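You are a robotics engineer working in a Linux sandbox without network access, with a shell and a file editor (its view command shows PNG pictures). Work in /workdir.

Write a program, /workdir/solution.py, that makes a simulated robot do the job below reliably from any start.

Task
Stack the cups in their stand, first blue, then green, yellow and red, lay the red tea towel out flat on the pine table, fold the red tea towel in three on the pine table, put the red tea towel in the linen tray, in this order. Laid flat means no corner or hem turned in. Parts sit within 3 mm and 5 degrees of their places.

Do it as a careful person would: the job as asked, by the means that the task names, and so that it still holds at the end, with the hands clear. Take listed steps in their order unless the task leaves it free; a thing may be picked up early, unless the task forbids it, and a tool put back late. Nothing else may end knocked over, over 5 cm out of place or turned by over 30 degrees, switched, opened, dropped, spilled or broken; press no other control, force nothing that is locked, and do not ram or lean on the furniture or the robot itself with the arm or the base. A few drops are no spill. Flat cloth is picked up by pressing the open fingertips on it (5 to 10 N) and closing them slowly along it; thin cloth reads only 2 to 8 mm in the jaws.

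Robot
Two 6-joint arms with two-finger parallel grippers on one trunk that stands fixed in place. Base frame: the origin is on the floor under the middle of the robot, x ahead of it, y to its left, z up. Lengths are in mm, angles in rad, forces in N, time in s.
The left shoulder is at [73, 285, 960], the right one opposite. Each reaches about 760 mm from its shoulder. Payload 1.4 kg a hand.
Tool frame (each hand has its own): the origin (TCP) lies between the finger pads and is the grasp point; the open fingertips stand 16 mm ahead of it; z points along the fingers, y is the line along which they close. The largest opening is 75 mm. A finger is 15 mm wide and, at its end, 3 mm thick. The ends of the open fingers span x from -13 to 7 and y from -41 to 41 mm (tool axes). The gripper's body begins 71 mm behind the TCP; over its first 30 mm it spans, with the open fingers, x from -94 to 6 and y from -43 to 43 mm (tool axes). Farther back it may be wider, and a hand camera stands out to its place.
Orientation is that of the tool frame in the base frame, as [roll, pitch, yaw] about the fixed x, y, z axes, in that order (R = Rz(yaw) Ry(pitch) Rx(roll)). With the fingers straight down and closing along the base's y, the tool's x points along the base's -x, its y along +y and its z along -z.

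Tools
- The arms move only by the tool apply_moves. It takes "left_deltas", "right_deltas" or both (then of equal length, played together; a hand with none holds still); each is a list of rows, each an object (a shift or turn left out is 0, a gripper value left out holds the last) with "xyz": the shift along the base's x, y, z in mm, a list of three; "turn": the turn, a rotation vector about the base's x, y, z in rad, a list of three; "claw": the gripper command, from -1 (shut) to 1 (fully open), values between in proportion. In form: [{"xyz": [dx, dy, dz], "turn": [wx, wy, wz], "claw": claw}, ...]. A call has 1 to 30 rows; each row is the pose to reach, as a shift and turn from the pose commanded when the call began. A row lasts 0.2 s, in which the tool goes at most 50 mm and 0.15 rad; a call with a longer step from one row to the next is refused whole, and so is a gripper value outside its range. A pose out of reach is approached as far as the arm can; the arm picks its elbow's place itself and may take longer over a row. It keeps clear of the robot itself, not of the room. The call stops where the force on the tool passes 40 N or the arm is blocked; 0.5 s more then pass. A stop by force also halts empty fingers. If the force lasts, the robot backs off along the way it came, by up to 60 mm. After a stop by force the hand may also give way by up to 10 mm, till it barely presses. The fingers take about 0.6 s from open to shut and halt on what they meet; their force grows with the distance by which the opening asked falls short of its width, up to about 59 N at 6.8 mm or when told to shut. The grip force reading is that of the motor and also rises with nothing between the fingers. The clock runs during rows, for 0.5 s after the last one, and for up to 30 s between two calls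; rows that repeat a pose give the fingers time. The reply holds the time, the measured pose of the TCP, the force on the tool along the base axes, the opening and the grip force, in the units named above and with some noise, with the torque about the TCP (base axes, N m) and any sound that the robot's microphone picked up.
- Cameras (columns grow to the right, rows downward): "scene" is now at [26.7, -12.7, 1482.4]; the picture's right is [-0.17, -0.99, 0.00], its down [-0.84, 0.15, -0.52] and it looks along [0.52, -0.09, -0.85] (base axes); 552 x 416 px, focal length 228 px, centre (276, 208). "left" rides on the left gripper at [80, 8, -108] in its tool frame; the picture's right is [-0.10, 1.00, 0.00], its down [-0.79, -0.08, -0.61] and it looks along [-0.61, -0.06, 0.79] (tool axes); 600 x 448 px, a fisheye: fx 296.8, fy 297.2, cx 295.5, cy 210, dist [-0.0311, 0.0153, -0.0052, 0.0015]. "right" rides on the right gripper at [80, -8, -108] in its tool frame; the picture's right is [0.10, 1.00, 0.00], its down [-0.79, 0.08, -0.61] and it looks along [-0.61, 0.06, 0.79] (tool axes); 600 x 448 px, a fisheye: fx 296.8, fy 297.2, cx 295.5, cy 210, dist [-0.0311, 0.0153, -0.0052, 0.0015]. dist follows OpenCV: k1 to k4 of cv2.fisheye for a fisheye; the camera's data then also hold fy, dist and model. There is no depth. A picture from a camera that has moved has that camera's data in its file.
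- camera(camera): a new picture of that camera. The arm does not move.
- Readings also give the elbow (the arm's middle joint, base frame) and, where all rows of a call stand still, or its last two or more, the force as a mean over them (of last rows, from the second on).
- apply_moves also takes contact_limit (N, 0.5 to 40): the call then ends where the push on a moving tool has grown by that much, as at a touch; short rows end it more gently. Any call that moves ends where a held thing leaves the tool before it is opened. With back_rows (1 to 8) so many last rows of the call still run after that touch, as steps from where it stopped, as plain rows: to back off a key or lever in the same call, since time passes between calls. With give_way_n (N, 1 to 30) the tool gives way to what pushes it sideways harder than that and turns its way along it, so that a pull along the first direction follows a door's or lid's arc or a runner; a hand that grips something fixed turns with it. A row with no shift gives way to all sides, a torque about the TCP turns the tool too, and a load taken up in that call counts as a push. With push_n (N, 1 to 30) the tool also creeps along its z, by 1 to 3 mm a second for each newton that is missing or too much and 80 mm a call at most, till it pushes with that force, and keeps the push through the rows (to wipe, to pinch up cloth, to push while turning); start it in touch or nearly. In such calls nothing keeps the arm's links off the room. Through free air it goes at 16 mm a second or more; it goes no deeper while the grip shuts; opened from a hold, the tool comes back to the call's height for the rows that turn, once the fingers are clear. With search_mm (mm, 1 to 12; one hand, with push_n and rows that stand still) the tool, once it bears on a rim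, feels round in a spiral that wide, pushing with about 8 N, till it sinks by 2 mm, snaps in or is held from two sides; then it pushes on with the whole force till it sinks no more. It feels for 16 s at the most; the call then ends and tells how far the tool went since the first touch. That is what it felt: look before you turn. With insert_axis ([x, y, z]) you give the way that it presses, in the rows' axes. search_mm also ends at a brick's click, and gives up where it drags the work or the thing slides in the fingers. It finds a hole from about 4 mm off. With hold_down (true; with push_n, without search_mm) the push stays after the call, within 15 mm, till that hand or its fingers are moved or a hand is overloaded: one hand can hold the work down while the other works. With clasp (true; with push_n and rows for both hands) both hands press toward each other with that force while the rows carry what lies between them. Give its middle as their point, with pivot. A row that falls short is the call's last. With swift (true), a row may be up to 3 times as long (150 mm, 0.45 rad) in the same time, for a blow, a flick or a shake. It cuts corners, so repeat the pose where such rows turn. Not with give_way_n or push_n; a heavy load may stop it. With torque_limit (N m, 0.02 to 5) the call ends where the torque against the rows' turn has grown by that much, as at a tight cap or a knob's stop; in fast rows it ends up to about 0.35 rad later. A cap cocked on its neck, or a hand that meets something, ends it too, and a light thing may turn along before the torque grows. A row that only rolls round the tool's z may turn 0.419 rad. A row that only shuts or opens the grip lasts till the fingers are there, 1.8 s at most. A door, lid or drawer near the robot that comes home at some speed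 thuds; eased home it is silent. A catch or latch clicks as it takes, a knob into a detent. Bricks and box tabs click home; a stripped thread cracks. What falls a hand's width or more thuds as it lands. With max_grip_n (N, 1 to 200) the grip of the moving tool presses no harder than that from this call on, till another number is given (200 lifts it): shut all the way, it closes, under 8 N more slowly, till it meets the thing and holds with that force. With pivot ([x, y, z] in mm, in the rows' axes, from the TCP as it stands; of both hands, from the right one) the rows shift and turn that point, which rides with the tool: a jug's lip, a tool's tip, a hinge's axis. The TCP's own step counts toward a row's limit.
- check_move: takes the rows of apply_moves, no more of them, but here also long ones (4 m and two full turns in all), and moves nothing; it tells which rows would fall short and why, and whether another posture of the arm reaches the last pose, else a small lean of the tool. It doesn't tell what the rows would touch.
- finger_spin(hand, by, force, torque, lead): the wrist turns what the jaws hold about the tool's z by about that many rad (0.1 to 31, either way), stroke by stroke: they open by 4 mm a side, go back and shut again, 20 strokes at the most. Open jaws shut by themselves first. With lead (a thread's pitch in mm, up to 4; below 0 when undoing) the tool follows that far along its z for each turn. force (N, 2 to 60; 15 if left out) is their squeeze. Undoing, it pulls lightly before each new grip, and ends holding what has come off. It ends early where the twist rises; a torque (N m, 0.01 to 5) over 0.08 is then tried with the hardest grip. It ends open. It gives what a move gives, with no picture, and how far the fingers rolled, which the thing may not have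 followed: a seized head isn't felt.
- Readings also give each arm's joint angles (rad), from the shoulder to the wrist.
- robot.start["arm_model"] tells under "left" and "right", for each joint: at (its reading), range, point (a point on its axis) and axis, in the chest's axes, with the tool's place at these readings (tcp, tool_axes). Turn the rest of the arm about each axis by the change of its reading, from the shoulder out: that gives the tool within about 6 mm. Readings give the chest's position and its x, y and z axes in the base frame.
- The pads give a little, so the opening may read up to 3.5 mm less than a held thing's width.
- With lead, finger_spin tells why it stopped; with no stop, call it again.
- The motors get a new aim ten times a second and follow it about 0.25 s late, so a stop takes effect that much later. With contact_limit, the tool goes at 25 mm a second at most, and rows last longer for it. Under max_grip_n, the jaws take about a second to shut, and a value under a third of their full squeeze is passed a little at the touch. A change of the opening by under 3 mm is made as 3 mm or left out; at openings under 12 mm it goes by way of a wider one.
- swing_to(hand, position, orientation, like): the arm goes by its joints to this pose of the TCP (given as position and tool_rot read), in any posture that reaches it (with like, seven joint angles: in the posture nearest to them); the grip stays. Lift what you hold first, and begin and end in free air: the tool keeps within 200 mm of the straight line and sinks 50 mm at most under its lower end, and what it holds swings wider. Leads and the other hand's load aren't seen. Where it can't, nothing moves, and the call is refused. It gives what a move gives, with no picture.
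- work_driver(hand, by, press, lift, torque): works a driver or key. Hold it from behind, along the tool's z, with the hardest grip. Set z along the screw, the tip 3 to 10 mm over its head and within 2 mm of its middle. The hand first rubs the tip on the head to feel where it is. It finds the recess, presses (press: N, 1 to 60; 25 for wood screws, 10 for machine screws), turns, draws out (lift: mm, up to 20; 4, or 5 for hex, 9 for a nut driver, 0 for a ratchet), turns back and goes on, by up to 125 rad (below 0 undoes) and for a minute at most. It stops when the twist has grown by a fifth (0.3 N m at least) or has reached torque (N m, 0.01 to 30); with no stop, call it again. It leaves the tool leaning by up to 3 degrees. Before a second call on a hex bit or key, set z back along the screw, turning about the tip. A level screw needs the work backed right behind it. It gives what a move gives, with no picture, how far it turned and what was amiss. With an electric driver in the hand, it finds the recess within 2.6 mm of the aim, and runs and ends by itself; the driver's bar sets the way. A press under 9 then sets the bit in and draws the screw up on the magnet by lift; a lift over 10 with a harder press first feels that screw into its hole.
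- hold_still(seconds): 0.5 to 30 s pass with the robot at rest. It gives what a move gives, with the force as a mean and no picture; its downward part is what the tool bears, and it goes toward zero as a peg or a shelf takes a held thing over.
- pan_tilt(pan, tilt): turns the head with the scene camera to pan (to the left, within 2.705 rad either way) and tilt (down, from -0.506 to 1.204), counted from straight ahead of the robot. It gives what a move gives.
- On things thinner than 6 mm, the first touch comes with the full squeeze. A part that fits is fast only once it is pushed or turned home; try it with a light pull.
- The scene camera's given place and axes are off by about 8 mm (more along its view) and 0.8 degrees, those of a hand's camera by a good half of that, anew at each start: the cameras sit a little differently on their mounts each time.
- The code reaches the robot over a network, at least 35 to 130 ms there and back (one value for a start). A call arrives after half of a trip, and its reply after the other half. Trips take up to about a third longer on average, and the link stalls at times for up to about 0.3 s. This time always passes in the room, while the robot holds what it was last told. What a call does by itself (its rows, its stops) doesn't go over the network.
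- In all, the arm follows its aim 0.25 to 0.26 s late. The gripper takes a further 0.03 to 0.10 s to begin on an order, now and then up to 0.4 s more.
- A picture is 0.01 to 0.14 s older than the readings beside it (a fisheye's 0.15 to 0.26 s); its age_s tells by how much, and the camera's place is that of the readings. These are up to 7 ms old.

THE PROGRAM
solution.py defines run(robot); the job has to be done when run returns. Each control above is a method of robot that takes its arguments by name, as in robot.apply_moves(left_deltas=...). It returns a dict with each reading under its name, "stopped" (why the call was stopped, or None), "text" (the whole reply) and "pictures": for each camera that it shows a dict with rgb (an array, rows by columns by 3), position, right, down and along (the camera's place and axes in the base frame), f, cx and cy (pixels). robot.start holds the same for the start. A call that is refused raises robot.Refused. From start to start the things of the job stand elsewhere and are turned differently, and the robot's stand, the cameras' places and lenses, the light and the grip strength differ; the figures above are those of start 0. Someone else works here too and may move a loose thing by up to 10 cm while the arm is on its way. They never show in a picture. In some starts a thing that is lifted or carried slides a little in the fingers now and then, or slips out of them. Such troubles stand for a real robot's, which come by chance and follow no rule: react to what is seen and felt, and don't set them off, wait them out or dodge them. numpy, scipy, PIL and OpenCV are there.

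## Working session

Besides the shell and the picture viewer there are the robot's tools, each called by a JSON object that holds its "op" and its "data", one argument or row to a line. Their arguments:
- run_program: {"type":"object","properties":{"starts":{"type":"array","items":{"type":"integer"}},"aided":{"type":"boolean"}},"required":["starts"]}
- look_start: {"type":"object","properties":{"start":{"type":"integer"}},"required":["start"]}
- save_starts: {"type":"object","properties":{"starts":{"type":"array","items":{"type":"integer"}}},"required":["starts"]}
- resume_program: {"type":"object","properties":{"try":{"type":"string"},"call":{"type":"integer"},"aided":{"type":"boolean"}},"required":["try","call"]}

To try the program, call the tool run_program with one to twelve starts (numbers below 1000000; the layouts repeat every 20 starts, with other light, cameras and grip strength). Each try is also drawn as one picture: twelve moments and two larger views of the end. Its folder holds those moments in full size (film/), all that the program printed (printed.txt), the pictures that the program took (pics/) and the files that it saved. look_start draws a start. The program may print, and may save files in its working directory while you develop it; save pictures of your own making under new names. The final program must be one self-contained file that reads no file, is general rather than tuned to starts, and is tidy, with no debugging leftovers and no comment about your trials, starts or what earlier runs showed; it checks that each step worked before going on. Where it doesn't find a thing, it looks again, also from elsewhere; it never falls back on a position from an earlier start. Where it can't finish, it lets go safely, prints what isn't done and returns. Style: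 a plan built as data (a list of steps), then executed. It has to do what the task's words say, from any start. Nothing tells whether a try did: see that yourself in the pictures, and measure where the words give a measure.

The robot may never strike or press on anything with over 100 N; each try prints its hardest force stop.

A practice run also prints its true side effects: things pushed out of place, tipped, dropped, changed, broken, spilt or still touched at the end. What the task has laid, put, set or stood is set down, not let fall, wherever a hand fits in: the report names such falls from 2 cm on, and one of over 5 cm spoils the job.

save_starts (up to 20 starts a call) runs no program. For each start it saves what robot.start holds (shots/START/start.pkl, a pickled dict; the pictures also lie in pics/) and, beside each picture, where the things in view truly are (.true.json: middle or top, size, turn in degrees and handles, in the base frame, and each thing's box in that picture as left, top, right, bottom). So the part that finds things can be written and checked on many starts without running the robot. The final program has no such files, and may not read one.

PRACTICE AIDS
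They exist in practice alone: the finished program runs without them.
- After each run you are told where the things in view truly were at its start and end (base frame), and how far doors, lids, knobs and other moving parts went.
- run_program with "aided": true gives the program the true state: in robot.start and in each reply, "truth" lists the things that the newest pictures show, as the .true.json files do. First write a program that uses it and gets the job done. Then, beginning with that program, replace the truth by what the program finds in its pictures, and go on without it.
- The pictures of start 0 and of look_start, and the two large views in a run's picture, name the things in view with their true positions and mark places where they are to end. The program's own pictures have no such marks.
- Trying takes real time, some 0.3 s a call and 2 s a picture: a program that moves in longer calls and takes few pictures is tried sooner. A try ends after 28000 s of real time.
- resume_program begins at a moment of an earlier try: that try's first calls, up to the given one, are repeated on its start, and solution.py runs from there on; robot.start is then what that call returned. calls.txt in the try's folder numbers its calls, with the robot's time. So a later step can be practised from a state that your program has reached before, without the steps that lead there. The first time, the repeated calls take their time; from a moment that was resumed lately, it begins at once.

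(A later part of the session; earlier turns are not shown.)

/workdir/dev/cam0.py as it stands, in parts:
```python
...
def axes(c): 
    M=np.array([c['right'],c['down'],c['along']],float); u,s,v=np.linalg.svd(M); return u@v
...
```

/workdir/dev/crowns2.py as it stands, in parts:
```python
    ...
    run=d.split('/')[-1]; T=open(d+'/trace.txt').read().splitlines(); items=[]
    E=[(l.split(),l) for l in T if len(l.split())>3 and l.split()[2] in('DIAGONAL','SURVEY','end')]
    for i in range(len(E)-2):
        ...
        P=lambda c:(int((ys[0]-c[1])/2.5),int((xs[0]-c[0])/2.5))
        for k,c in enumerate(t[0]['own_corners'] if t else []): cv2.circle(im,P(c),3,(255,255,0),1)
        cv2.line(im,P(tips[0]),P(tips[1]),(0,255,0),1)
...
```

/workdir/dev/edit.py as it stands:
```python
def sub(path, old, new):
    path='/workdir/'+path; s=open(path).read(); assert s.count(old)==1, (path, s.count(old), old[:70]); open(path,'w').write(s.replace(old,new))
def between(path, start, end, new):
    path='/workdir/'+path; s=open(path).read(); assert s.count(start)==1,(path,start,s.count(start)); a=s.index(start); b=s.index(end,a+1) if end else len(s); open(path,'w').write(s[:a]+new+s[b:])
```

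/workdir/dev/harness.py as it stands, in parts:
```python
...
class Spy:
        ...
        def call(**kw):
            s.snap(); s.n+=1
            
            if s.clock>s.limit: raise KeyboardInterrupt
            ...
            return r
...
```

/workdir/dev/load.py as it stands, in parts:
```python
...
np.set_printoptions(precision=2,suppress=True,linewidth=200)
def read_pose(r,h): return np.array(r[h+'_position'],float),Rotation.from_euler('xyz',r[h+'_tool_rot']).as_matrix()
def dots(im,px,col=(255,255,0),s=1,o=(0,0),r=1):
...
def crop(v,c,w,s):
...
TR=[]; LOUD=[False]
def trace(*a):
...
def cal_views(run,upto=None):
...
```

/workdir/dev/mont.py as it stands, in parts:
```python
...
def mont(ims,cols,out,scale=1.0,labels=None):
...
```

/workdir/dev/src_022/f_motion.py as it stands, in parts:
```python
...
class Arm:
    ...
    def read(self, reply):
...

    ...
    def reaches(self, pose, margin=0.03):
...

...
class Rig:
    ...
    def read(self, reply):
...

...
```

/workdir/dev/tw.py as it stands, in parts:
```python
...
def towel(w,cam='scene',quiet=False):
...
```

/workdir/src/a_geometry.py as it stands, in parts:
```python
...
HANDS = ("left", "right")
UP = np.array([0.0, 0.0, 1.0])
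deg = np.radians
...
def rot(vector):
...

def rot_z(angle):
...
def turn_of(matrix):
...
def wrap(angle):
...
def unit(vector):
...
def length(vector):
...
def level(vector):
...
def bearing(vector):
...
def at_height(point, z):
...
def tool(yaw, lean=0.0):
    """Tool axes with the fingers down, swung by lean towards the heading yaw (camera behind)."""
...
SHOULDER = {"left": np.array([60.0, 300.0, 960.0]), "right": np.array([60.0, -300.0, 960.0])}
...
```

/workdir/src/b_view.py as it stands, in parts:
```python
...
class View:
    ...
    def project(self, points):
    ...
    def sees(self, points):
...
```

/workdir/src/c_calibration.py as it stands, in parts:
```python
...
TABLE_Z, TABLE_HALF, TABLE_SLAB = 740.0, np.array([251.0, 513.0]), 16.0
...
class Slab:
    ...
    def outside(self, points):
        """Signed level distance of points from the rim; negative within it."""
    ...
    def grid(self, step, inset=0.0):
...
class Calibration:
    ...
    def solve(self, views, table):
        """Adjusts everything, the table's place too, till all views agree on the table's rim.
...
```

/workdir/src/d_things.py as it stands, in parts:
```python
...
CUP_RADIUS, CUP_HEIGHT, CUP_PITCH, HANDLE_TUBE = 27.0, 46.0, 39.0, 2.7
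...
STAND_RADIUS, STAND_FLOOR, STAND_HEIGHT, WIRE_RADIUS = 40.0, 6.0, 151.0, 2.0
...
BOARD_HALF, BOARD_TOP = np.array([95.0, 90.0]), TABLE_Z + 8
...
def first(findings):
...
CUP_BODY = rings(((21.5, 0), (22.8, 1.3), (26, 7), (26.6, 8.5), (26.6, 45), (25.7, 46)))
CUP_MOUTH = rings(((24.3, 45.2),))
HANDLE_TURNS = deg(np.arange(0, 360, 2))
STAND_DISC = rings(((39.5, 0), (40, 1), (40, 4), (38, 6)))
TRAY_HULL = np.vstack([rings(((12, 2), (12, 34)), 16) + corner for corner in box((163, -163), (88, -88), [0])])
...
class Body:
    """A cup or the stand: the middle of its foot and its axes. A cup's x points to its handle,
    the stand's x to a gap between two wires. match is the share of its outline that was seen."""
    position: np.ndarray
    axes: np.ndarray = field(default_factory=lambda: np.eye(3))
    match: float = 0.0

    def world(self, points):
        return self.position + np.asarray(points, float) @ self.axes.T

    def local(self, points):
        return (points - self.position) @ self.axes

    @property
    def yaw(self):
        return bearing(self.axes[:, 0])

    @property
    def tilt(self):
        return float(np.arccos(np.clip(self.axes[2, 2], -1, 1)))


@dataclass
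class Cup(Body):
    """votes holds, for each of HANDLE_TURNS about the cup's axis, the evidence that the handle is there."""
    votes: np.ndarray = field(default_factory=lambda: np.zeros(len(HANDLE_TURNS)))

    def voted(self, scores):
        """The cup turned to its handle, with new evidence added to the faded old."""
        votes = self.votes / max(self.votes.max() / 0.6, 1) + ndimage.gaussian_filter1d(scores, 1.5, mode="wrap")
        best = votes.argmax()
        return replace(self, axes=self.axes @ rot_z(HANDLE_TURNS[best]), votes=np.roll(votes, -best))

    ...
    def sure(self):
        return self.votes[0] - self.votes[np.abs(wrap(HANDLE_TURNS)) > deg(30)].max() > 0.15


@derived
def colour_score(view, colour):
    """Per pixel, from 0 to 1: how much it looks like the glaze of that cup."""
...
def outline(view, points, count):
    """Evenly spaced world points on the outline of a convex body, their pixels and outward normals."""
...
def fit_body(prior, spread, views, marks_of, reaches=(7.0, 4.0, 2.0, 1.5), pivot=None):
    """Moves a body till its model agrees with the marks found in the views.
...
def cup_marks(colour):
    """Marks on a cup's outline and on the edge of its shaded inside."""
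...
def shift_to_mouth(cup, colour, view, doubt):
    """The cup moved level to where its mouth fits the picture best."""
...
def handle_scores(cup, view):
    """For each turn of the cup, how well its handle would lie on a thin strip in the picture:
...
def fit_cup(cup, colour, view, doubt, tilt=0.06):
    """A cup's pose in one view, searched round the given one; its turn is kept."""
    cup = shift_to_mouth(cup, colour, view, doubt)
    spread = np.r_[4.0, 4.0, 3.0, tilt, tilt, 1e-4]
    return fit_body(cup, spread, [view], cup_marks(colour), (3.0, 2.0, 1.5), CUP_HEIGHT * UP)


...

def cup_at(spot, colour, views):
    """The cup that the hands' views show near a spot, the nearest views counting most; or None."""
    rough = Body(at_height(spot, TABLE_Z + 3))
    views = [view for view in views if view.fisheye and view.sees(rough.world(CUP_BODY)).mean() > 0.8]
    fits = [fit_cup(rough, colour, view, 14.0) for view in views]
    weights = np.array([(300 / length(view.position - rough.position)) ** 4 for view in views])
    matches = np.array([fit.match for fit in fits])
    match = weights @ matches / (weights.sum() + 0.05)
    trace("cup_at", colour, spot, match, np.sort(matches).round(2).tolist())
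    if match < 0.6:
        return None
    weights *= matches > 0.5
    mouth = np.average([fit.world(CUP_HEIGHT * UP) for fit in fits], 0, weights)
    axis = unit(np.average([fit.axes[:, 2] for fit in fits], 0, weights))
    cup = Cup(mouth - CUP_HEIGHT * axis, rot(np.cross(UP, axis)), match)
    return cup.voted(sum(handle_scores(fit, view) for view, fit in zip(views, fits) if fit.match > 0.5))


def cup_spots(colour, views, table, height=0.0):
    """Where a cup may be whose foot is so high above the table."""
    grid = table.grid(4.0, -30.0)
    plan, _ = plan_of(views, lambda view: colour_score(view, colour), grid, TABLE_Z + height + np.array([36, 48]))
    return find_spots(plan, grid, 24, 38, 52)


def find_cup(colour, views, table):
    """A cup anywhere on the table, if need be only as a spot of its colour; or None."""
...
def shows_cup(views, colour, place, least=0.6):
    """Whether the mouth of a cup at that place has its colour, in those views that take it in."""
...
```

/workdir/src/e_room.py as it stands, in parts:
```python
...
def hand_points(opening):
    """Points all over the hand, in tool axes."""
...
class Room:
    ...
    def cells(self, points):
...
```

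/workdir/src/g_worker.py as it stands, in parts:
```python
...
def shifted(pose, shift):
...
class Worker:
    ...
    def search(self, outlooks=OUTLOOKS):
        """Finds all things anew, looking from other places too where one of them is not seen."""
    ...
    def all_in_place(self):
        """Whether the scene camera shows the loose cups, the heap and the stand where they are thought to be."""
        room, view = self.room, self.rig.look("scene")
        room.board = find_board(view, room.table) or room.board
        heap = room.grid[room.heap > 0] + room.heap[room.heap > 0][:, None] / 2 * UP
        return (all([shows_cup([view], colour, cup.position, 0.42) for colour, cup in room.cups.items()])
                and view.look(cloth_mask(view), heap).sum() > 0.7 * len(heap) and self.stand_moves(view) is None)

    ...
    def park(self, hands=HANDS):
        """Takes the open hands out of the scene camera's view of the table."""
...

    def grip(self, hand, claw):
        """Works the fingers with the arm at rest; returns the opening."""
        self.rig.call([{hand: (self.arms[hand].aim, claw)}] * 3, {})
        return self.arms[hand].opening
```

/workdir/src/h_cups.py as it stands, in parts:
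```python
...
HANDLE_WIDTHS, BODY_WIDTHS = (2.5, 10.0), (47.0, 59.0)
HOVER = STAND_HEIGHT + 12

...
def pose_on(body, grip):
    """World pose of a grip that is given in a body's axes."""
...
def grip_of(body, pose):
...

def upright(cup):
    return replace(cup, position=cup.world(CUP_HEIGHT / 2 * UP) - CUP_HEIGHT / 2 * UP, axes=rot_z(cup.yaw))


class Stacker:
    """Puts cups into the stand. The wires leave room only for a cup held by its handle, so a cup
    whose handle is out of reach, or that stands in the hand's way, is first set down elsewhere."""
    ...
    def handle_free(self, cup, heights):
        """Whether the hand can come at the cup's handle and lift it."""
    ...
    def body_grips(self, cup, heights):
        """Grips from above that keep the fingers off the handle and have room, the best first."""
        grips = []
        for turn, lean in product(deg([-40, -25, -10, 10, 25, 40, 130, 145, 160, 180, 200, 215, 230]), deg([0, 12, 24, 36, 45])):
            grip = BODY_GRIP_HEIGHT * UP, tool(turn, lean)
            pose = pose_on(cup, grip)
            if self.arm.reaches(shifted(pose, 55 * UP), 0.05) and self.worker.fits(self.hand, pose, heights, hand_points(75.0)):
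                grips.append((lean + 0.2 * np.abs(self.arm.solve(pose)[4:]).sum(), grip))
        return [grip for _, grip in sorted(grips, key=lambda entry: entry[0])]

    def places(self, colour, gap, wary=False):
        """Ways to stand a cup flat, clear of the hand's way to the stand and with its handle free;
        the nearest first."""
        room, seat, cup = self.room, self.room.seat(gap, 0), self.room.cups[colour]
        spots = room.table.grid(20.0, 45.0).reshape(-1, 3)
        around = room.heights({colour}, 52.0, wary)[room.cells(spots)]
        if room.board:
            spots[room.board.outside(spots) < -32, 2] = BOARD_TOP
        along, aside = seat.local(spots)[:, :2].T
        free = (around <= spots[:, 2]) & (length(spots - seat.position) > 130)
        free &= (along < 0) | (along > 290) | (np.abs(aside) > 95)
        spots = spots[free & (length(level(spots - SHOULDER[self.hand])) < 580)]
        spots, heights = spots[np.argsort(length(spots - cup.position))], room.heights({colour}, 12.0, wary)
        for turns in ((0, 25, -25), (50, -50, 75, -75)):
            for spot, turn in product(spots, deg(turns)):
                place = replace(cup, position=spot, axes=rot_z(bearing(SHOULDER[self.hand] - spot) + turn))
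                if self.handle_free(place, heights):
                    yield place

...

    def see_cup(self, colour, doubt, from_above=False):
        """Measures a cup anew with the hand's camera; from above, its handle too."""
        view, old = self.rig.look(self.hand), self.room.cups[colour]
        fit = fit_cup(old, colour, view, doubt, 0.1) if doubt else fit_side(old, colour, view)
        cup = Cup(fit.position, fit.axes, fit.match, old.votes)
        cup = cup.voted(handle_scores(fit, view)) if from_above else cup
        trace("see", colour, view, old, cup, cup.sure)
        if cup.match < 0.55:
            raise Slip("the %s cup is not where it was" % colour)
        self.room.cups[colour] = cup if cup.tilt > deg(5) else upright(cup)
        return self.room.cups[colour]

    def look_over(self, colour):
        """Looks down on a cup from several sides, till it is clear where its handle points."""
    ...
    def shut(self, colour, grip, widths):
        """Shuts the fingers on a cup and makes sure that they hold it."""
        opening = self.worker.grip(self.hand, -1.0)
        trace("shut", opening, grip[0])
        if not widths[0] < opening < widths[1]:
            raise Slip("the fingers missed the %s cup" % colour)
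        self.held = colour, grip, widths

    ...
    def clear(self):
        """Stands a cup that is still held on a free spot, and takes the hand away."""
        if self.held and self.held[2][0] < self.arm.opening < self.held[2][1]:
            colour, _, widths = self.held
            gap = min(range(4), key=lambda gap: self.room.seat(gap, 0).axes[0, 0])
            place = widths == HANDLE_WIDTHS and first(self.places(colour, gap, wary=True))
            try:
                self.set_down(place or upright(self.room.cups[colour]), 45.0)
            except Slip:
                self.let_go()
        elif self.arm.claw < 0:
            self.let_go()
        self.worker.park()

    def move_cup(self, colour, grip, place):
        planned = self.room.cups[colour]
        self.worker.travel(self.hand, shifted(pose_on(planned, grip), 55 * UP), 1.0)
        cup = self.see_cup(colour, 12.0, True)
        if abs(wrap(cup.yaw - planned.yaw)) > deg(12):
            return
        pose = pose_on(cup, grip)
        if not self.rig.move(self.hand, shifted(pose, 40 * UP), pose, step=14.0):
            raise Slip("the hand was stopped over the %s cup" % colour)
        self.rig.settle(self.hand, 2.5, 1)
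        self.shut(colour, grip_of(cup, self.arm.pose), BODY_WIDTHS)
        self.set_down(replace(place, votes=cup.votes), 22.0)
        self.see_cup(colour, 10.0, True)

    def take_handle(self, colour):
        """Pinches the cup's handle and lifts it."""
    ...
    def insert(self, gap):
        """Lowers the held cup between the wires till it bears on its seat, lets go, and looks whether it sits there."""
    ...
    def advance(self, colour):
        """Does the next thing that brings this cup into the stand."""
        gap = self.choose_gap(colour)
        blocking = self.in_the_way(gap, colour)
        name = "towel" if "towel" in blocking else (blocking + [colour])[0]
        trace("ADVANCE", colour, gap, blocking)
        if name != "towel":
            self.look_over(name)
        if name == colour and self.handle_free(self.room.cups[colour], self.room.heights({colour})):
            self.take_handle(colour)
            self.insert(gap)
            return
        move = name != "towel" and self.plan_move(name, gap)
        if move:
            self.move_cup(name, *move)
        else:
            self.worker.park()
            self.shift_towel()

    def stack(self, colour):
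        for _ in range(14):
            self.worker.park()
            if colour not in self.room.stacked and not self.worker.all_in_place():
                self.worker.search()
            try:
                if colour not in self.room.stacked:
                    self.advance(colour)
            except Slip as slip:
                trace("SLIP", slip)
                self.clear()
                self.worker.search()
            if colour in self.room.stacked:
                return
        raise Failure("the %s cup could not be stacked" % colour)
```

{"op": "resume_program", "data": {
  "try": "032_start131",
  "call": 112,
  "aided": true
}}

```text
start 131: the program ran to its end; ended at 222 s after 4 calls; force stops 0; side effects: cup yellow is still touched; picture: runs/036_start131/film.png
truly, at the start (base frame, mm): wire cup stand middle [675.0, -100.0, 815.0], turned 167.0 degrees; stacking cup middle [679.0, -258.0, 763.0], turned 97.0 degrees; stacking cup middle [577.0, -351.0, 763.0], turned 8.0 degrees; stacking cup middle [503.0, -226.0, 771.0], turned 22.0 degrees; stacking cup middle [372.0, -207.0, 771.0], turned 22.0 degrees; red tea towel middle [480.0, 133.0, 758.0], its own corners [[474.0, 227.0, 741.0], [431.0, 89.0, 742.0], [471.0, 36.0, 758.0], [564.0, 210.0, 742.0]], 21% lying open; pine table top [515.0, 80.0, 740.0], turned -90.0 degrees; linen tray top [480.0, 445.0, 746.0], turned -90.0 degrees; draining board middle [418.0, -288.0, 744.0], turned -112.0 degrees; linen tray middle [480.0, 445.0, 757.0], turned -90.0 degrees
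truly, at the end (base frame, mm): wire cup stand middle [678.0, -100.0, 815.0], turned 167.0 degrees; stacking cup middle [669.0, -98.0, 769.0], turned 171.0 degrees; stacking cup middle [670.0, -97.0, 808.0], turned 166.0 degrees; stacking cup middle [667.0, -95.0, 927.0], turned 166.0 degrees; stacking cup middle [372.0, -207.0, 771.0], turned 22.0 degrees; red tea towel middle [480.0, 133.0, 758.0], its own corners [[474.0, 227.0, 741.0], [431.0, 89.0, 742.0], [471.0, 36.0, 758.0], [564.0, 210.0, 742.0]], 21% lying open; pine table top [515.0, 80.0, 740.0], turned -90.0 degrees; linen tray top [480.0, 445.0, 746.0], turned -90.0 degrees; linen tray middle [480.0, 445.0, 757.0], turned -90.0 degrees; draining board middle [418.0, -288.0, 744.0], turned -112.0 degrees; door lever middle [189.0, 872.0, 1021.0], turned to -0.0 degrees (shut 0.0, open 40.0)
truly, parts that move: door lever turns from 0 (shut) to 40 (open) degrees: -0 at the start, -0 to -0 on the way, -0 at the end
opening 5.3 cup [ 467. -248.  752.] -147.0
held 0.967741935483871 [46.89  0.19 29.6 ] [ 0.12 -1.21 -0.  ]
```

{"op": "resume_program", "data": {
  "try": "032_start138",
  "call": 62,
  "aided": true
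}}

```text
start 138: the program ran to its end; ended at 130 s after 7 calls; force stops 0; side effects: none; picture: runs/037_start138/film.png
truly, at the start (base frame, mm): wire cup stand middle [599.0, -246.0, 815.0], turned 163.0 degrees; stacking cup middle [555.0, -403.0, 763.0], turned -74.0 degrees; stacking cup middle [249.0, -382.0, 771.0], turned -127.0 degrees; stacking cup middle [373.0, -229.0, 763.0], turned 4.0 degrees; stacking cup middle [283.0, -478.0, 771.0], turned 11.0 degrees; red tea towel middle [433.0, -30.0, 759.0], its own corners [[479.0, 64.0, 741.0], [374.0, -32.0, 741.0], [375.0, -111.0, 763.0], [532.0, -13.0, 741.0]], 19% lying open; pine table top [464.0, -70.0, 740.0], turned -90.0 degrees; linen tray top [430.0, 295.0, 746.0], turned -90.0 degrees; draining board middle [331.0, -432.0, 744.0], turned -91.0 degrees; linen tray middle [430.0, 295.0, 757.0], turned -90.0 degrees
truly, at the end (base frame, mm): wire cup stand middle [599.0, -246.0, 815.0], turned 163.0 degrees; stacking cup middle [506.0, -362.0, 770.0], turned 105.0 degrees; stacking cup middle [249.0, -382.0, 771.0], turned -127.0 degrees; stacking cup middle [468.0, -308.0, 763.0], turned 153.0 degrees; stacking cup middle [283.0, -478.0, 771.0], turned 11.0 degrees; red tea towel middle [433.0, -30.0, 759.0], its own corners [[479.0, 64.0, 741.0], [374.0, -32.0, 741.0], [375.0, -111.0, 763.0], [532.0, -13.0, 741.0]], 19% lying open; pine table top [464.0, -70.0, 740.0], turned -90.0 degrees; linen tray top [430.0, 295.0, 746.0], turned -90.0 degrees; draining board middle [331.0, -432.0, 744.0], turned -91.0 degrees; linen tray middle [430.0, 295.0, 757.0], turned -90.0 degrees
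opening 5.0 cup [ 566. -394.  745.] -166.0
the right hand was stopped on its way [ 524. -404.  894.]
[([506.0, -362.0, 770.0], 90), ([249.0, -382.0, 771.0], 0), ([468.0, -308.0, 763.0], 0), ([283.0, -478.0, 771.0], 0)]
```

{"op": "resume_program", "data": {
  "try": "031_start103",
  "call": 133,
  "aided": true
}}

```text
start 103: the program ran to its end; ended at 238 s after 7 calls; force stops 0; side effects: none; picture: runs/038_start103/film.png
truly, at the start (base frame, mm): wire cup stand middle [585.0, -213.0, 815.0], turned 6.0 degrees; stacking cup middle [626.0, -438.0, 763.0], turned 98.0 degrees; stacking cup middle [317.0, -261.0, 771.0], turned 91.0 degrees; stacking cup middle [393.0, -275.0, 771.0], turned 79.0 degrees; stacking cup middle [342.0, -465.0, 766.0], turned -150.0 degrees; red tea towel middle [465.0, 46.0, 759.0], its own corners [[496.0, 134.0, 742.0], [419.0, 9.0, 741.0], [422.0, -50.0, 750.0], [565.0, 83.0, 741.0]], 21% lying open; linen tray top [480.0, 395.0, 746.0], turned -90.0 degrees; draining board middle [385.0, -348.0, 744.0], turned -93.0 degrees
truly, at the end (base frame, mm): wire cup stand middle [587.0, -213.0, 815.0], turned 6.0 degrees; stacking cup middle [578.0, -214.0, 769.0], turned -175.0 degrees; stacking cup middle [334.0, -232.0, 764.0], turned -44.0 degrees; stacking cup middle [400.0, -338.0, 771.0], turned -163.0 degrees; stacking cup middle [342.0, -465.0, 766.0], turned -150.0 degrees; red tea towel middle [465.0, 46.0, 759.0], its own corners [[496.0, 134.0, 742.0], [419.0, 9.0, 741.0], [422.0, -50.0, 750.0], [565.0, 83.0, 741.0]], 21% lying open; pine table top [515.0, 30.0, 740.0], turned -90.0 degrees; linen tray top [480.0, 395.0, 746.0], turned -90.0 degrees; draining board middle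 [385.0, -348.0, 744.0], turned -93.0 degrees; linen tray middle [480.0, 395.0, 757.0], turned -90.0 degrees
opening 5.3 cup [ 364. -135.  744.] -124.0
the right hand was stopped on its way [ 338. -171.  912.]
[([578.0, -214.0, 769.0], 0), ([334.0, -232.0, 764.0], 1), ([400.0, -338.0, 771.0], 0), ([342.0, -465.0, 766.0], 13)]
```

```bash
cd /workdir; cat dev/edit.py; cat dev/stocktest.py; awk '$1>=141 && $1<=182' runs/031_start103/trace.txt | grep -E "cup_at green|found green|see|SLIP" | cut -c1-200; cat > dev/lying.py <<'E'
import sys; sys.path.insert(0,'/workdir/dev')
from load import *
log,V,cal,table=cal_views('031_start103',set(range(139,160)))
ims=[];lab=[]
for i,v in V.items():
    c=v.project(np.array([397,-206,765.]))
    if v.sees(np.array([[397,-206,765.]]))[0]: ims.append(crop(v,c,60,2.5)[0]); lab.append('%d %s'%(i,v.name))
mont(ims,5,'/workdir/view/m.png',1,lab)
E
python3 dev/lying.py
```

```text
def sub(path, old, new):
    path='/workdir/'+path; s=open(path).read(); assert s.count(old)==1, (path, s.count(old), old[:70]); open(path,'w').write(s.replace(old,new))
def between(path, start, end, new):
    path='/workdir/'+path; s=open(path).read(); assert s.count(start)==1,(path,start,s.count(start)); a=s.index(start); b=s.index(end,a+1) if end else len(s); open(path,'w').write(s[:a]+new+s[b:])
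exec(open('/workdir/dev/load.py').read())
import resource
for run in sys.argv[1:]:
    log,V,cal,table=cal_views(run,range(1,28)); views=[v for v in V.values()]
    views=views[:[v.name for v in views].index('scene')+1]
    tr={t['name']+str(t.get('centre',''))[:0]+str(k):t for v in views[-1:] for k,t in enumerate(v.truth or [])}
    for sel in (views,views[6:]):
        w=Worker.__new__(Worker); w.room=Room(table); TR.clear(); t=time.time()
        miss=w.take_stock(sel); print(run,len(sel),'missing',miss,'%.1fs'%(time.time()-t),'heap',(w.room.heap>0).sum()*16,'sure',[int(c.sure) for c in w.room.cups.values()],
            'cup',' '.join('%s%.2f'%(a[1][0],a[3]) for a in TR if a[0]=='cup_at'),'stand',['%.2f'%np.median([b.match for b in a[2:]]) for a in TR if a[0]=='stand_at'],end=' ')
        class R:
            def look(s,n): return views[-1]
        w.rig=R(); t=time.time(); TR.clear(); print(w.all_in_place(),[a[2][0] for a in TR if a[0]=='fill'],TR[-1][1][0] if TR[-1][0]=='standspots' else '','%.1fs'%(time.time()-t))
print(resource.getrusage(resource.RUSAGE_SELF).ru_maxrss//1024)
158 255s cup_at green [ 390.3 -197.7  740. ] 0.59 [0.54, 0.61, 0.61, 0.63, 0.78]
158 255s found green [ 390.3 -197.7  743. ] y0 t0.0 m0.00 False
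178 277s cup_at green [ 390.3 -197.7  740. ] 0.62 [0.54, 0.55, 0.67, 0.7, 0.75]
178 277s found green [ 388.4 -201.7  745.1] y92 t2.0 m0.62 False
180 284s see green [ 388.4 -201.7  745.1] y92 t2.0 m0.62 [ 388.4 -200.8  744.4] y34 t1.3 m0.39 False
180 284s SLIP the green cup is not where it was
```

View /workdir/view/m.png

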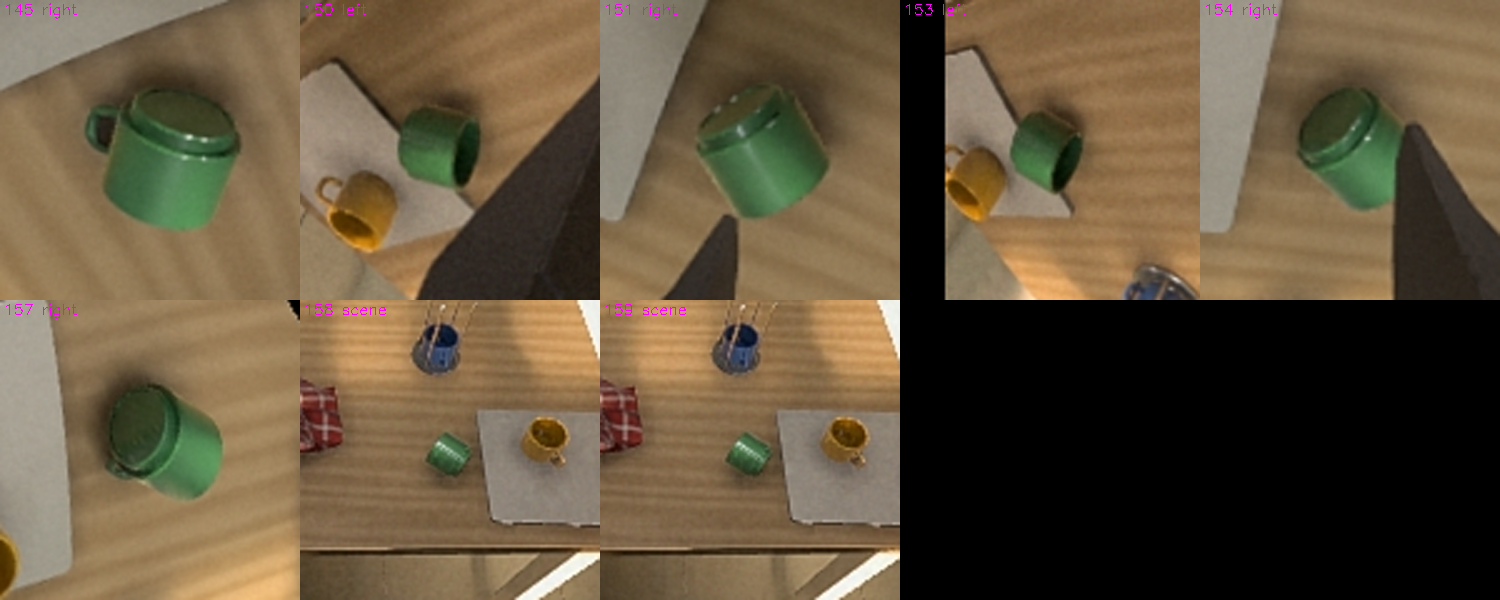

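```bash
cd /workdir; cp -r src src_bak_032; cat > /tmp/ed.py <<'E'
import sys; sys.path.insert(0,'/workdir/dev')
from edit import *
f='src/d_things.py'
sub(f,'''HANDLE_TURNS = deg(np.arange(0, 360, 2))
''','''CUP_MIDDLE = CUP_HEIGHT / 2 * UP
HANDLE_TURNS = deg(np.arange(0, 360, 2))
TOPPLED_STANCES = [rot([np.pi, 0, 0])] + [rot_z(turn) @ rot([0, -np.pi / 2, 0]) for turn in deg(np.arange(0, 360, 30))]
''')
sub(f,'''        return float(np.arccos(np.clip(self.axes[2, 2], -1, 1)))
''','''        return float(np.arccos(np.clip(self.axes[2, 2], -1, 1)))

    @property
    def toppled(self):
        return self.tilt > deg(45)
''')
sub(f,'''        return self.votes[0] - self.votes[np.abs(wrap(HANDLE_TURNS)) > deg(30)].max() > 0.15''',
'''        return self.lying or self.votes[0] - self.votes[np.abs(wrap(HANDLE_TURNS)) > deg(30)].max() > 0.15''')
sub(f,'''    def voted(self, scores):
        """The cup turned to its handle, with new evidence added to the faded old."""
''','''    @property
    def lying(self):
        return self.toppled and self.tilt < deg(135)

    def voted(self, scores):
        """The cup turned to its handle, with new evidence added to the faded old. The handle of a
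        lying cup is of no account, for it rests on the table."""
        if self.lying:
            return self
''')
sub(f,'''    cup = shift_to_mouth(cup, colour, view, doubt)
    spread = np.r_[4.0''','''    if cup.toppled:
        upward = np.abs(cup.axes[2])
        spread = np.r_[8 - 5 * upward, (0.05 + 0.2 * upward) * [1, 1, 1e-3]]
        return fit_body(cup, spread, [view], cup_marks(colour), (12.0, 6.0, 3.0, 1.5), CUP_MIDDLE)
    cup = shift_to_mouth(cup, colour, view, doubt)
    spread = np.r_[4.0''')
between(f,'def cup_at(','def cup_spots(','''def cup_in_stance(stance, spot, colour, views):
    """How well the hands' views show a cup in that stance near a spot, the nearest views counting most."""
    rough = Body(at_height(spot, TABLE_Z + CUP_RADIUS) - stance @ CUP_MIDDLE, stance)
    views = [view for view in views if view.fisheye and view.sees(rough.world(CUP_BODY)).mean() > 0.8]
    fits = [fit_cup(rough, colour, view, 14.0) for view in views]
    weights = np.array([(300 / length(view.position - rough.position)) ** 4 for view in views])
    matches = np.array([fit.match for fit in fits])
    match = weights @ matches / (weights.sum() + 0.05)
    trace("cup_at", colour, spot, match, np.sort(matches).round(2).tolist())
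    if match < 0.6:
        return Cup(rough.position, stance)
    weights *= matches > 0.5
    mouth = np.average([fit.world(CUP_HEIGHT * UP) for fit in fits], 0, weights)
    axis = unit(np.average([fit.axes[:, 2] for fit in fits], 0, weights))
    cup = Cup(mouth - CUP_HEIGHT * axis, rot(np.cross(stance[:, 2], axis)) @ stance, match)
    return cup.voted(sum(handle_scores(fit, view) for view, fit in zip(views, fits) if fit.match > 0.5))


def cup_at(spot, colour, views):
    """The cup near a spot, upright if it looks so, else in the stance that fits best; or None."""
    cup = cup_in_stance(np.eye(3), spot, colour, views)
    if cup.match < 0.8:
        toppled = max((cup_in_stance(stance, spot, colour, views) for stance in TOPPLED_STANCES), key=lambda cup: cup.match)
        cup = toppled if toppled.match > max(cup.match + 0.1, 0.7) else cup
    return cup if cup.match else None


''')
E
python3 /tmp/ed.py; cat > dev/lying.py <<'E'
import sys; sys.path.insert(0,'/workdir/dev')
from load import *
run,a,b,colour=sys.argv[1],int(sys.argv[2]),int(sys.argv[3]),sys.argv[4]
log,V,cal,table=cal_views(run,set(range(a,b+1))); views=list(V.values())
t=time.time(); cup=find_cup(colour,views,table); print(time.time()-t)
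for x in TR: print(x[2].round(),round(x[3],2),x[4])
print(cup.world(CUP_MIDDLE),np.degrees(cup.tilt),np.degrees(bearing(cup.axes[:,2])),cup.match)
ims=[];lab=[]
for v in views:
    if v.fisheye and v.sees(cup.world(CUP_BODY)).mean()>0.8:
        fit=fit_cup(cup,colour,v,14.); im,o=crop(v,v.project(cup.world(CUP_MIDDLE)),50,2.5)
        dots(im,outline(v,fit.world(CUP_BODY),40)[1],(255,255,255),2.5,o); dots(im,v.project(fit.world(CUP_MOUTH[::3])),(255,0,255),2.5,o); ims.append(im); lab.append('%d %.2f'%(v.idx,fit.match))
mont(ims,6,'/workdir/view/m.png',1,lab)
E
python3 dev/lying.py 031_start103 139 158 green; python3 dev/lying.py 031_start103 160 178 green
```

```text
2.563476324081421
[ 390. -198.  740.] 0.58 [0.52, 0.61, 0.63, 0.63, 0.74]
[ 390. -198.  740.] 0.75 [0.64, 0.71, 0.73, 0.83, 0.88]
[ 390. -198.  740.] 0.42 [0.29, 0.51, 0.51, 0.62, 0.73]
[ 390. -198.  740.] 0.67 [0.62, 0.66, 0.75, 0.96, 0.96]
[ 390. -198.  740.] 0.71 [0.62, 0.72, 0.79, 0.91, 0.94]
[ 390. -198.  740.] 0.57 [0.51, 0.52, 0.61, 0.84, 0.88]
[ 390. -198.  740.] 0.6 [0.52, 0.62, 0.7, 0.71, 0.75]
[ 390. -198.  740.] 0.65 [0.59, 0.65, 0.65, 0.67, 0.71]
[ 390. -198.  740.] 0.54 [0.52, 0.52, 0.56, 0.83, 0.85]
[ 390. -198.  740.] 0.95 [0.96, 0.97, 0.98, 0.98, 1.0]
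[ 390. -198.  740.] 0.96 [0.96, 0.98, 0.99, 1.0, 1.0]
[ 390. -198.  740.] 0.63 [0.6, 0.65, 0.65, 0.72, 0.73]
[ 390. -198.  740.] 0.72 [0.6, 0.7, 0.72, 0.75, 0.82]
[ 390. -198.  740.] 0.66 [0.56, 0.62, 0.66, 0.67, 0.8]
[ 390.91 -202.45  766.37] 91.46481025740871 49.6122746182195 0.9551896954623659
2.7663471698760986
[ 390. -198.  740.] 0.61 [0.53, 0.58, 0.65, 0.67, 0.76]
[ 390. -198.  740.] 0.74 [0.62, 0.71, 0.77, 0.83, 0.85]
[ 390. -198.  740.] 0.5 [0.48, 0.5, 0.52, 0.62, 0.67]
[ 390. -198.  740.] 0.68 [0.62, 0.67, 0.72, 0.9, 0.98]
[ 390. -198.  740.] 0.73 [0.65, 0.68, 0.81, 0.96, 0.98]
[ 390. -198.  740.] 0.55 [0.42, 0.53, 0.65, 0.67, 0.77]
[ 390. -198.  740.] 0.56 [0.49, 0.6, 0.63, 0.71, 0.79]
[ 390. -198.  740.] 0.65 [0.6, 0.62, 0.67, 0.69, 0.71]
[ 390. -198.  740.] 0.57 [0.54, 0.55, 0.58, 0.83, 0.92]
[ 390. -198.  740.] 0.94 [0.9, 0.98, 0.98, 0.99, 0.99]
[ 390. -198.  740.] 0.87 [0.72, 0.92, 0.98, 1.0, 1.0]
[ 390. -198.  740.] 0.61 [0.54, 0.62, 0.68, 0.74, 0.77]
[ 390. -198.  740.] 0.67 [0.6, 0.71, 0.71, 0.71, 0.73]
[ 390. -198.  740.] 0.64 [0.55, 0.56, 0.62, 0.68, 0.72, 0.74]
[ 390.88 -202.86  766.29] 91.66659593772995 48.17578604003376 0.9369563043428312
```

View /workdir/view/m.png

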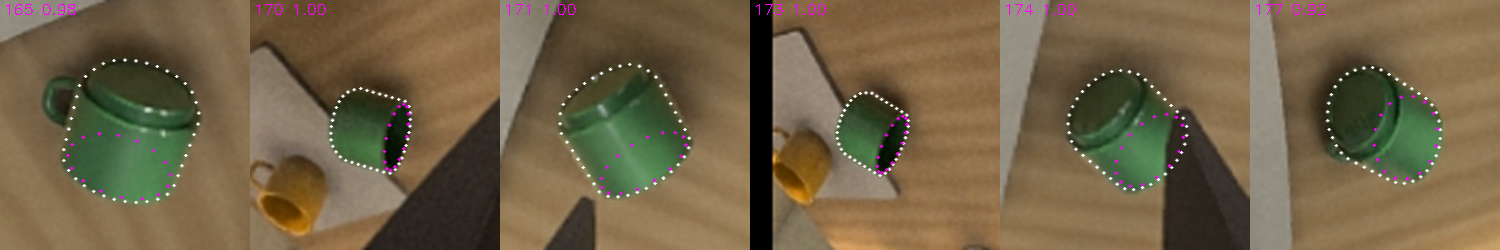

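```bash
cd /workdir; cat dev/plantest.py; grep -n "class Slab" -A48 src/c_calibration.py
```

```text
exec(open('/workdir/dev/load.py').read())
def things(n):
    T=[]
    for f in glob.glob('shots/%d/pics/*true.json'%n):
        for t in json.load(open(f))['things']:
            t.pop('box',None)
            if t not in T: T.append(t)
    return T
def make(n,rng,move):
    T=things(n); g=lambda k:[t for t in T if k in t['name']]
    if len(g('stacking'))<4 or not g('stand') or not g('tray') or not g('board'): return None
    class R: start=pickle.load(open('shots/%d/start.pkl'%n,'rb'))
    w=Worker(R); tr=g('tray')[0]['top']; r=w.room=Room(Slab(np.array(tr[:2])+[35,-365],0.,TABLE_HALF,740.))
    r.tray=Slab(np.array(tr[:2]),0.,TRAY_HALF,TRAY_TOP); b=g('board')[0]; r.board=Slab(np.array(b['centre'][:2]),deg(b['yaw']),BOARD_HALF,748.)
    s=g('stand')[0]; r.stand=Body(at_height(s['centre'],740),rot_z(deg(s['yaw'])))
    sure=np.zeros(180); sure[0]=1
    for c,t in zip(rng.permutation(list(CUP_CHROMA)),g('stacking')):
        R_=rot_z(deg(t['yaw']))@rot([deg(t['tilt']),0,0]); r.cups[str(c)]=Cup(np.array(t['centre'])-23*R_[:,2],R_,1,sure)
    tw=np.array(g('towel')[0]['corners']); m=np.zeros(r.heap.shape,np.uint8); cv2.fillConvexPoly(m,np.array(r.cells(tw)).T[:,::-1].astype(np.int32),1)
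    r.heap=np.minimum(ndimage.distance_transform_edt(cv2.dilate(m,np.ones((5,5))))*8+10,76)*(cv2.dilate(m,np.ones((5,5)))>0)
    for _ in range(100*bool(move)):
        name=rng.choice(list(CUP_CHROMA)) if move=='cup' else 'stand'; o=r.cups[name] if move=='cup' else r.stand
        p=o.position+rng.uniform(40,100)*heading(rng.uniform(0,7))
        h=r.heights({name},48.)
        if r.table.outside(p)<-45 and h[r.cells(p)]<=740: o.position=at_height(p,740); o.axes=rot_z(o.yaw+rng.uniform(-.6,.6)); break
    return w
class Dry(Stacker):
    def move_cup(s,colour,grip,place): s.room.cups[colour]=place; s.log.append('m'+colour[0])
    def take_handle(s,colour): s.c=colour
    def insert(s,gap): s.room.stacked[s.c]=gap; del s.room.cups[s.c]; s.log.append(s.c[0].upper())
move=sys.argv[1].strip('-'); rng=np.random.default_rng(int(sys.argv[2]))
for n in range(20):
    w=next(filter(None,(make(n+k,rng,move) for k in (0,20,40))),None)
    if not w: print(n,'incomplete'); continue
    def shift():
        s.log.append('TOWEL'); w.room.heap[:]=0
    s=Dry(w,shift); s.log=[]; w.park=lambda *a:None; t=time.time()
    try:
        for c in CUP_CHROMA:
            for _ in range(8):
                s.advance(c)
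                if c in w.room.stacked: break
            else: raise Failure('loop')
    except Failure as e: s.log.append('FAIL %s stand %s y%.0f'%(e,w.room.stand.position[:2].round(),np.degrees(w.room.stand.yaw)%90))
    print(n,*s.log,'%.0fs'%(time.time()-t),end=' | ' )
print()
10:class Slab:
11-    """A rectangle lying level: the table, the draining board or the tray."""
12-    centre: np.ndarray
13-    yaw: float
14-    half: np.ndarray
15-    top: float
16-
17-    def local(self, points):
18-        return ((np.asarray(points, float) - at_height(self.centre, 0)) @ rot_z(self.yaw))[..., :2]
19-
20-    def world(self, points, z=None):
21-        points = np.asarray(points, float)
22-        flat = np.concatenate([points, np.zeros(points.shape[:-1] + (1,))], -1)
23-        return flat @ rot_z(self.yaw).T + at_height(self.centre, self.top if z is None else z)
24-
25-    def outside(self, points):
26-        """Signed level distance of points from the rim; negative within it."""
27-        over = np.abs(self.local(points)) - self.half
28-        return length(np.maximum(over, 0)) + np.minimum(over.max(-1), 0)
29-
30-    def rim(self, step, trim=10.0):
31-        """Local points along the four sides, and the outward direction at each."""
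32-        points, outward = [], []
33-        for axis in (0, 1):
34-            along = np.arange(trim - self.half[1 - axis], self.half[1 - axis] - trim, step)
35-            for sign in (1, -1):
36-                normal = np.eye(2)[axis] * sign
37-                points.append(normal * self.half + along[:, None] * np.eye(2)[1 - axis])
38-                outward.append(np.tile(normal, (len(along), 1)))
39-        return np.vstack(points), np.vstack(outward)
40-
41-    def grid(self, step, inset=0.0):
42-        spans = [np.arange(inset - h, h - inset + 0.01, step) for h in self.half]
43-        return self.world(np.stack(np.meshgrid(*spans, indexing="ij"), -1))
44-
45-
46-def best_rectangle(view, image, centre, span, half, z, yaws, step=4.0):
47-    """The rectangle of the given size whose rim shows the strongest steps in the image."""
48-    size = np.round(np.asarray(half) / step).astype(int)
49-    best = (-np.inf, None)
50-    for yaw in yaws:
51-        area = Slab(centre, yaw, np.asarray(span, float), z)
52-        grid = area.grid(step)
53-        plan = view.look(image, grid)
54-        seen = ndimage.minimum_filter(view.look(view.clear, grid), 3)
55-        score = 0
56-        for axis in (0, 1):
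57-            steps = np.minimum(length(np.gradient(plan, axis=axis)), 0.1) * seen
58-            lines = ndimage.uniform_filter1d(steps, 2 * size[1 - axis], 1 - axis, mode="constant")
```

```bash
cd /workdir; grep -h " held " runs/032_start12*/trace.txt | head -8; cat > /tmp/ed.py <<'E'
import sys; sys.path.insert(0,'/workdir/dev')
from edit import *
sub('src/d_things.py','max(cup.match + 0.1, 0.7) else cup','max(cup.match + 0.1, 0.8) else cup')
f='src/g_worker.py'
sub(f,'''    def grip(self, hand, claw):
        """Works the fingers with the arm at rest; returns the opening."""
        self.rig.call([{hand: (self.arms[hand].aim, claw)}] * 3, {})''','''    def grip(self, hand, claw, force=200.0):
        """Works the fingers with the arm at rest; returns the opening."""
        self.rig.call([{hand: (self.arms[hand].aim, claw)}] * 3, {"max_grip_n": force})''')
sub(f,'''shows_cup([view], colour, cup.position, 0.42) for colour, cup in room.cups.items()])''','''shows_cup([view], colour, upright(cup).position, 0.42) for colour, cup in room.cups.items()])''')
f='src/h_cups.py'
sub(f,'''def upright(cup):
    return replace(cup, position=cup.world(CUP_HEIGHT / 2 * UP) - CUP_HEIGHT / 2 * UP, axes=rot_z(cup.yaw))


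''','')
sub('src/d_things.py','''@derived
def colour_score(''','''def upright(cup):
    return replace(cup, position=cup.world(CUP_MIDDLE) - CUP_MIDDLE, axes=rot_z(cup.yaw))


@derived
def colour_score(''')
sub(f,'HOVER = STAND_HEIGHT + 12','HOVER, CUP_GRIP_FORCE = STAND_HEIGHT + 12, 25.0')
between(f,'    def places(self','    def see_cup(','''    def edge_risk(self, spots):
        """How much of the table is lacking for a cup to tumble on, should it slip while it is lifted there."""
        return np.maximum(self.room.table.outside(spots + 90 * unit(level(SHOULDER[self.hand] - spots))) + 120, 0)

    def free_spots(self, colour, gap, wary=False):
        """Where a cup can stand flat and clear of the hand's way to the stand; the near and safe spots first."""
        room, seat = self.room, self.room.seat(gap, 0)
        spots = room.table.grid(20.0, 45.0).reshape(-1, 3)
        around = room.heights({colour}, 52.0, wary)[room.cells(spots)]
        if room.board:
            spots[room.board.outside(spots) < -32, 2] = BOARD_TOP
        along, aside = seat.local(spots)[:, :2].T
        free = (around <= spots[:, 2]) & (length(spots - seat.position) > 130)
        free &= (along < 0) | (along > 290) | (np.abs(aside) > 95)
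        spots = spots[free & (length(level(spots - SHOULDER[self.hand])) < 580)]
        return spots[np.argsort(length(spots - room.cups[colour].position) + 4 * self.edge_risk(spots))]

    def places(self, colour, gap, wary=False):
        """Ways to stand a cup on the free spots with its handle in reach."""
        spots, heights = self.free_spots(colour, gap, wary), self.room.heights({colour}, 12.0, wary)
        for turns in ((0, 25, -25), (50, -50, 75, -75)):
            for spot, turn in product(spots, deg(turns)):
                place = replace(self.room.cups[colour], position=spot, axes=rot_z(bearing(SHOULDER[self.hand] - spot) + turn))
                if self.handle_free(place, heights):
                    yield place

    def has_room(self, cup, grip, heights):
        pose = pose_on(cup, grip)
        return self.arm.reaches(shifted(pose, 50 * UP), 0.06) and self.worker.fits(self.hand, pose, heights, hand_points(75.0))

    def plan_move(self, colour, gap):
        """A grip on the cup's body and a place to stand it, or None."""
        cup, heights = self.room.cups[colour], self.room.heights({colour}, 12.0)
        if cup.toppled:
            return self.plan_righting(colour, gap, heights)
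        grips = self.body_grips(cup, heights) or self.body_grips(cup, self.room.heights({colour}, 4.0))
        return first((grip, place) for place in (self.places(colour, gap) if grips else ())
                     for grip in grips if self.has_room(place, grip, heights))

    def plan_righting(self, colour, gap, heights):
        """A grip across a toppled cup, and a place where the hand, leaning the other way, leaves it
        with its mouth about a quarter turn higher. None if there is no room for that."""
        cup, close = self.room.cups[colour], self.room.heights({colour}, 4.0)
        yaws = [bearing(cup.axes[:, 2])] if cup.lying else cup.yaw + deg([125, -125, 0, 40, -40])
        spots = self.free_spots(colour, gap)[:40:3]
        for swing, yaw, way, lean in product(deg([90, 78, 66, 0]), yaws, (1, -1), deg([45, 35, 25, 15, 5])):
            axes = tool(yaw + (way < 0) * np.pi, -way * lean)
            grip = grip_of(cup, (cup.world(CUP_MIDDLE) - 5 * axes[:, 2], axes))
            for spot, turn in product(spots if self.has_room(cup, grip, close) else (), deg([0, 45, -45, 90, -90])):
                axes = tool(bearing(spot - SHOULDER[self.hand]) + turn, way * (swing - lean)) @ grip[1].T
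                place = Cup(spot - level(axes @ CUP_MIDDLE) - (CUP_BODY @ axes[2]).min() * UP, axes)
                if self.has_room(place, grip, heights):
                    return grip, place
        return None

''')
sub(f,'''            pose = pose_on(cup, grip)
            if self.arm.reaches(shifted(pose, 55 * UP), 0.05) and self.worker.fits(self.hand, pose, heights, hand_points(75.0)):
                grips.append((lean + 0.2 * np.abs(self.arm.solve(pose)[4:]).sum(), grip))''','''            if self.has_room(cup, grip, heights):
                grips.append((lean + 0.2 * np.abs(self.arm.solve(pose_on(cup, grip))[4:]).sum(), grip))''')
sub(f,'opening = self.worker.grip(self.hand, -1.0)','opening = self.worker.grip(self.hand, -1.0, CUP_GRIP_FORCE)')
sub(f,'place or upright(self.room.cups[colour]), 45.0','place or self.room.cups[colour], 45.0')
sub(f,'''        if abs(wrap(cup.yaw - planned.yaw)) > deg(12):''','''        if length(turn_of(cup.axes @ planned.axes.T)) > deg(15):''')
sub(f,'''        self.see_cup(colour, 10.0, True)

''','''        if cup.toppled:
            self.worker.search()
        else:
            self.see_cup(colour, 10.0, True)

''')
between(f,'        if name != "towel":\n            self.look_over(name)','    def stack(self','''        if name != "towel":
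            self.look_over(name)
        cup, move = self.room.cups[colour], name != "towel" and self.plan_move(name, gap)
        safer = move and self.edge_risk(move[1].position) < self.edge_risk(cup.position) - 40
        if name == colour and not safer and self.handle_free(cup, self.room.heights({colour})):
            self.take_handle(colour)
            self.insert(gap)
        elif move:
            self.move_cup(name, *move)
        else:
            self.make_room(name, gap)

    def make_room(self, name, gap):
        """Moves a cup that stands close to the named thing or, without one, the towel."""
        cups = self.room.cups
        for colour in cups if name in cups else ():
            if colour != name and length(cups[colour].position - cups[name].position) < 110:
                self.look_over(colour)
                move = self.plan_move(colour, gap)
                if move and length(move[1].position - cups[name].position) > 110:
                    return self.move_cup(colour, *move)
        self.worker.park()
        return self.shift_towel()

''')
sub('dev/plantest.py',"s.room.stacked[s.c]=gap; del s.room.cups[s.c]; s.log.append(s.c[0].upper())","s.log.append(s.c[0].upper()+'%d'%s.edge_risk(s.room.cups[s.c].position)); s.room.stacked[s.c]=gap; del s.room.cups[s.c]")
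E
python3 /tmp/ed.py; timeout 560 python3 dev/plantest.py - 0
```

```text
52 90s held 0.94 [47.6 -0.1 30.7] [ 0.3 -1.5  0. ] 1
54 91s held 0.94 [47.4 -0.3 31. ] [ 0.1 -1.3  0. ] 1
56 93s held 0.94 [47.5 -0.4 30.5] [ 0.  -0.6  0. ] 1
105 172s held 0.97 [47.  -0.3 33.5] [ 0.  -0.4  0. ] 1
107 174s held 0.94 [47.1 -0.3 33.2] [ 0.2 -0.   0. ] 1
138 233s held 0.9 [48.7 -0.6 29. ] [-0.2 -1.7  0. ] 1
221 362s held 0.93 [47.7 -0.6 27.2] [-0.1 -2.6  0. ] 1
223 363s held 0.93 [47.9 -0.2 27.6] [-0.1 -2.5  0. ] 1
0 mg mb B24 G0 my Y24 R0 8s | 1 mb B10 mg G0 my Y17 mr R0 7s | 2 my mb B7 mg G7 Y0 mr R0 7s | 3 mr my mb B41 mg G41 Y0 R0 7s | 4 mg my mb B59 G0 Y0 mr R0 7s | 5 my mb B63 mg G0 Y0 mr R0 8s | 6 mg mb B0 G0 my Y0 mr R0 6s | 7 mb B0 mg G0 my Y0 mr R0 6s | 8 mb B0 mg G20 Y65 R0 5s | 9 mg mr B0 mg G1 my Y1 R24 7s | 10 mb B16 mg G19 my Y1 R0 6s | 11 mb B4 mg G26 my Y0 mr R4 7s | 12 mr mb B19 G21 my Y0 R0 7s | 13 my mb B24 mg G21 Y0 mr R24 8s | 14 mb B33 mg G0 my Y39 R0 6s | 15 mb B18 mg G0 my Y2 mr R18 8s | 16 B7 mg G0 my Y0 mr R0 6s | 17 mb B0 mg G0 my Y0 R28 6s | 18 mr mb B0 mg G0 my Y0 R0 7s | 19 mg mb B18 G0 my Y1 mr R1 7s | 
```

```bash
cd /workdir; cat > dev/short.py <<'E'
import sys,re; sys.path.insert(0,'/workdir/dev')
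from load import *
ims=[];lab=[]
for d in sorted(glob.glob('/workdir/runs/03[12]_*')):
    run=d.split('/')[-1]; L=open(d+'/trace.txt').read().splitlines()
    items=[(int(p[0])+1,float(p[3])) for p in map(str.split,L) if len(p)>3 and p[2]=='DIAGONAL' and float(p[3])<400]
    if not items: continue
    log,V,cal,table=cal_views(run,{it[0] for it in items})
    for a,span in items:
        if a not in V: continue
        v=V[a]; hands=[np.array(v.last[h+'_position']) for h in HANDS]; t=[t for t in v.truth or [] if 'towel' in t['name']]
        c=v.project((hands[0]+hands[1])/2-[0,0,90]); x,y=int(c[0]),int(c[1])
        im=cv2.copyMakeBorder(v.rgb[...,::-1],200,200,200,200,0)[y+200-70:y+200+70,x+200-110:x+200+110]; im=cv2.resize(im,(308,196),interpolation=cv2.INTER_CUBIC)
        C=np.array(t[0]['own_corners'],float); near=[(int(length(C-h).argmin()),int(length(C-h).min())) for h in hands]
        for k,p in enumerate(v.project(C)): q=(int((p[0]-x+110)*1.4),int((p[1]-y+70)*1.4)); cv2.putText(im,str(k),q,0,0.5,(255,255,0),2)
        ims.append(im); lab.append('%s %d D%.0f L%d:%d R%d:%d'%(run[-3:],a,span,*near[0],*near[1]))
mont(ims[:35],5,'/workdir/view/m.png',1,lab[:35])
E
python3 dev/short.py
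```

```text
(no output)
```

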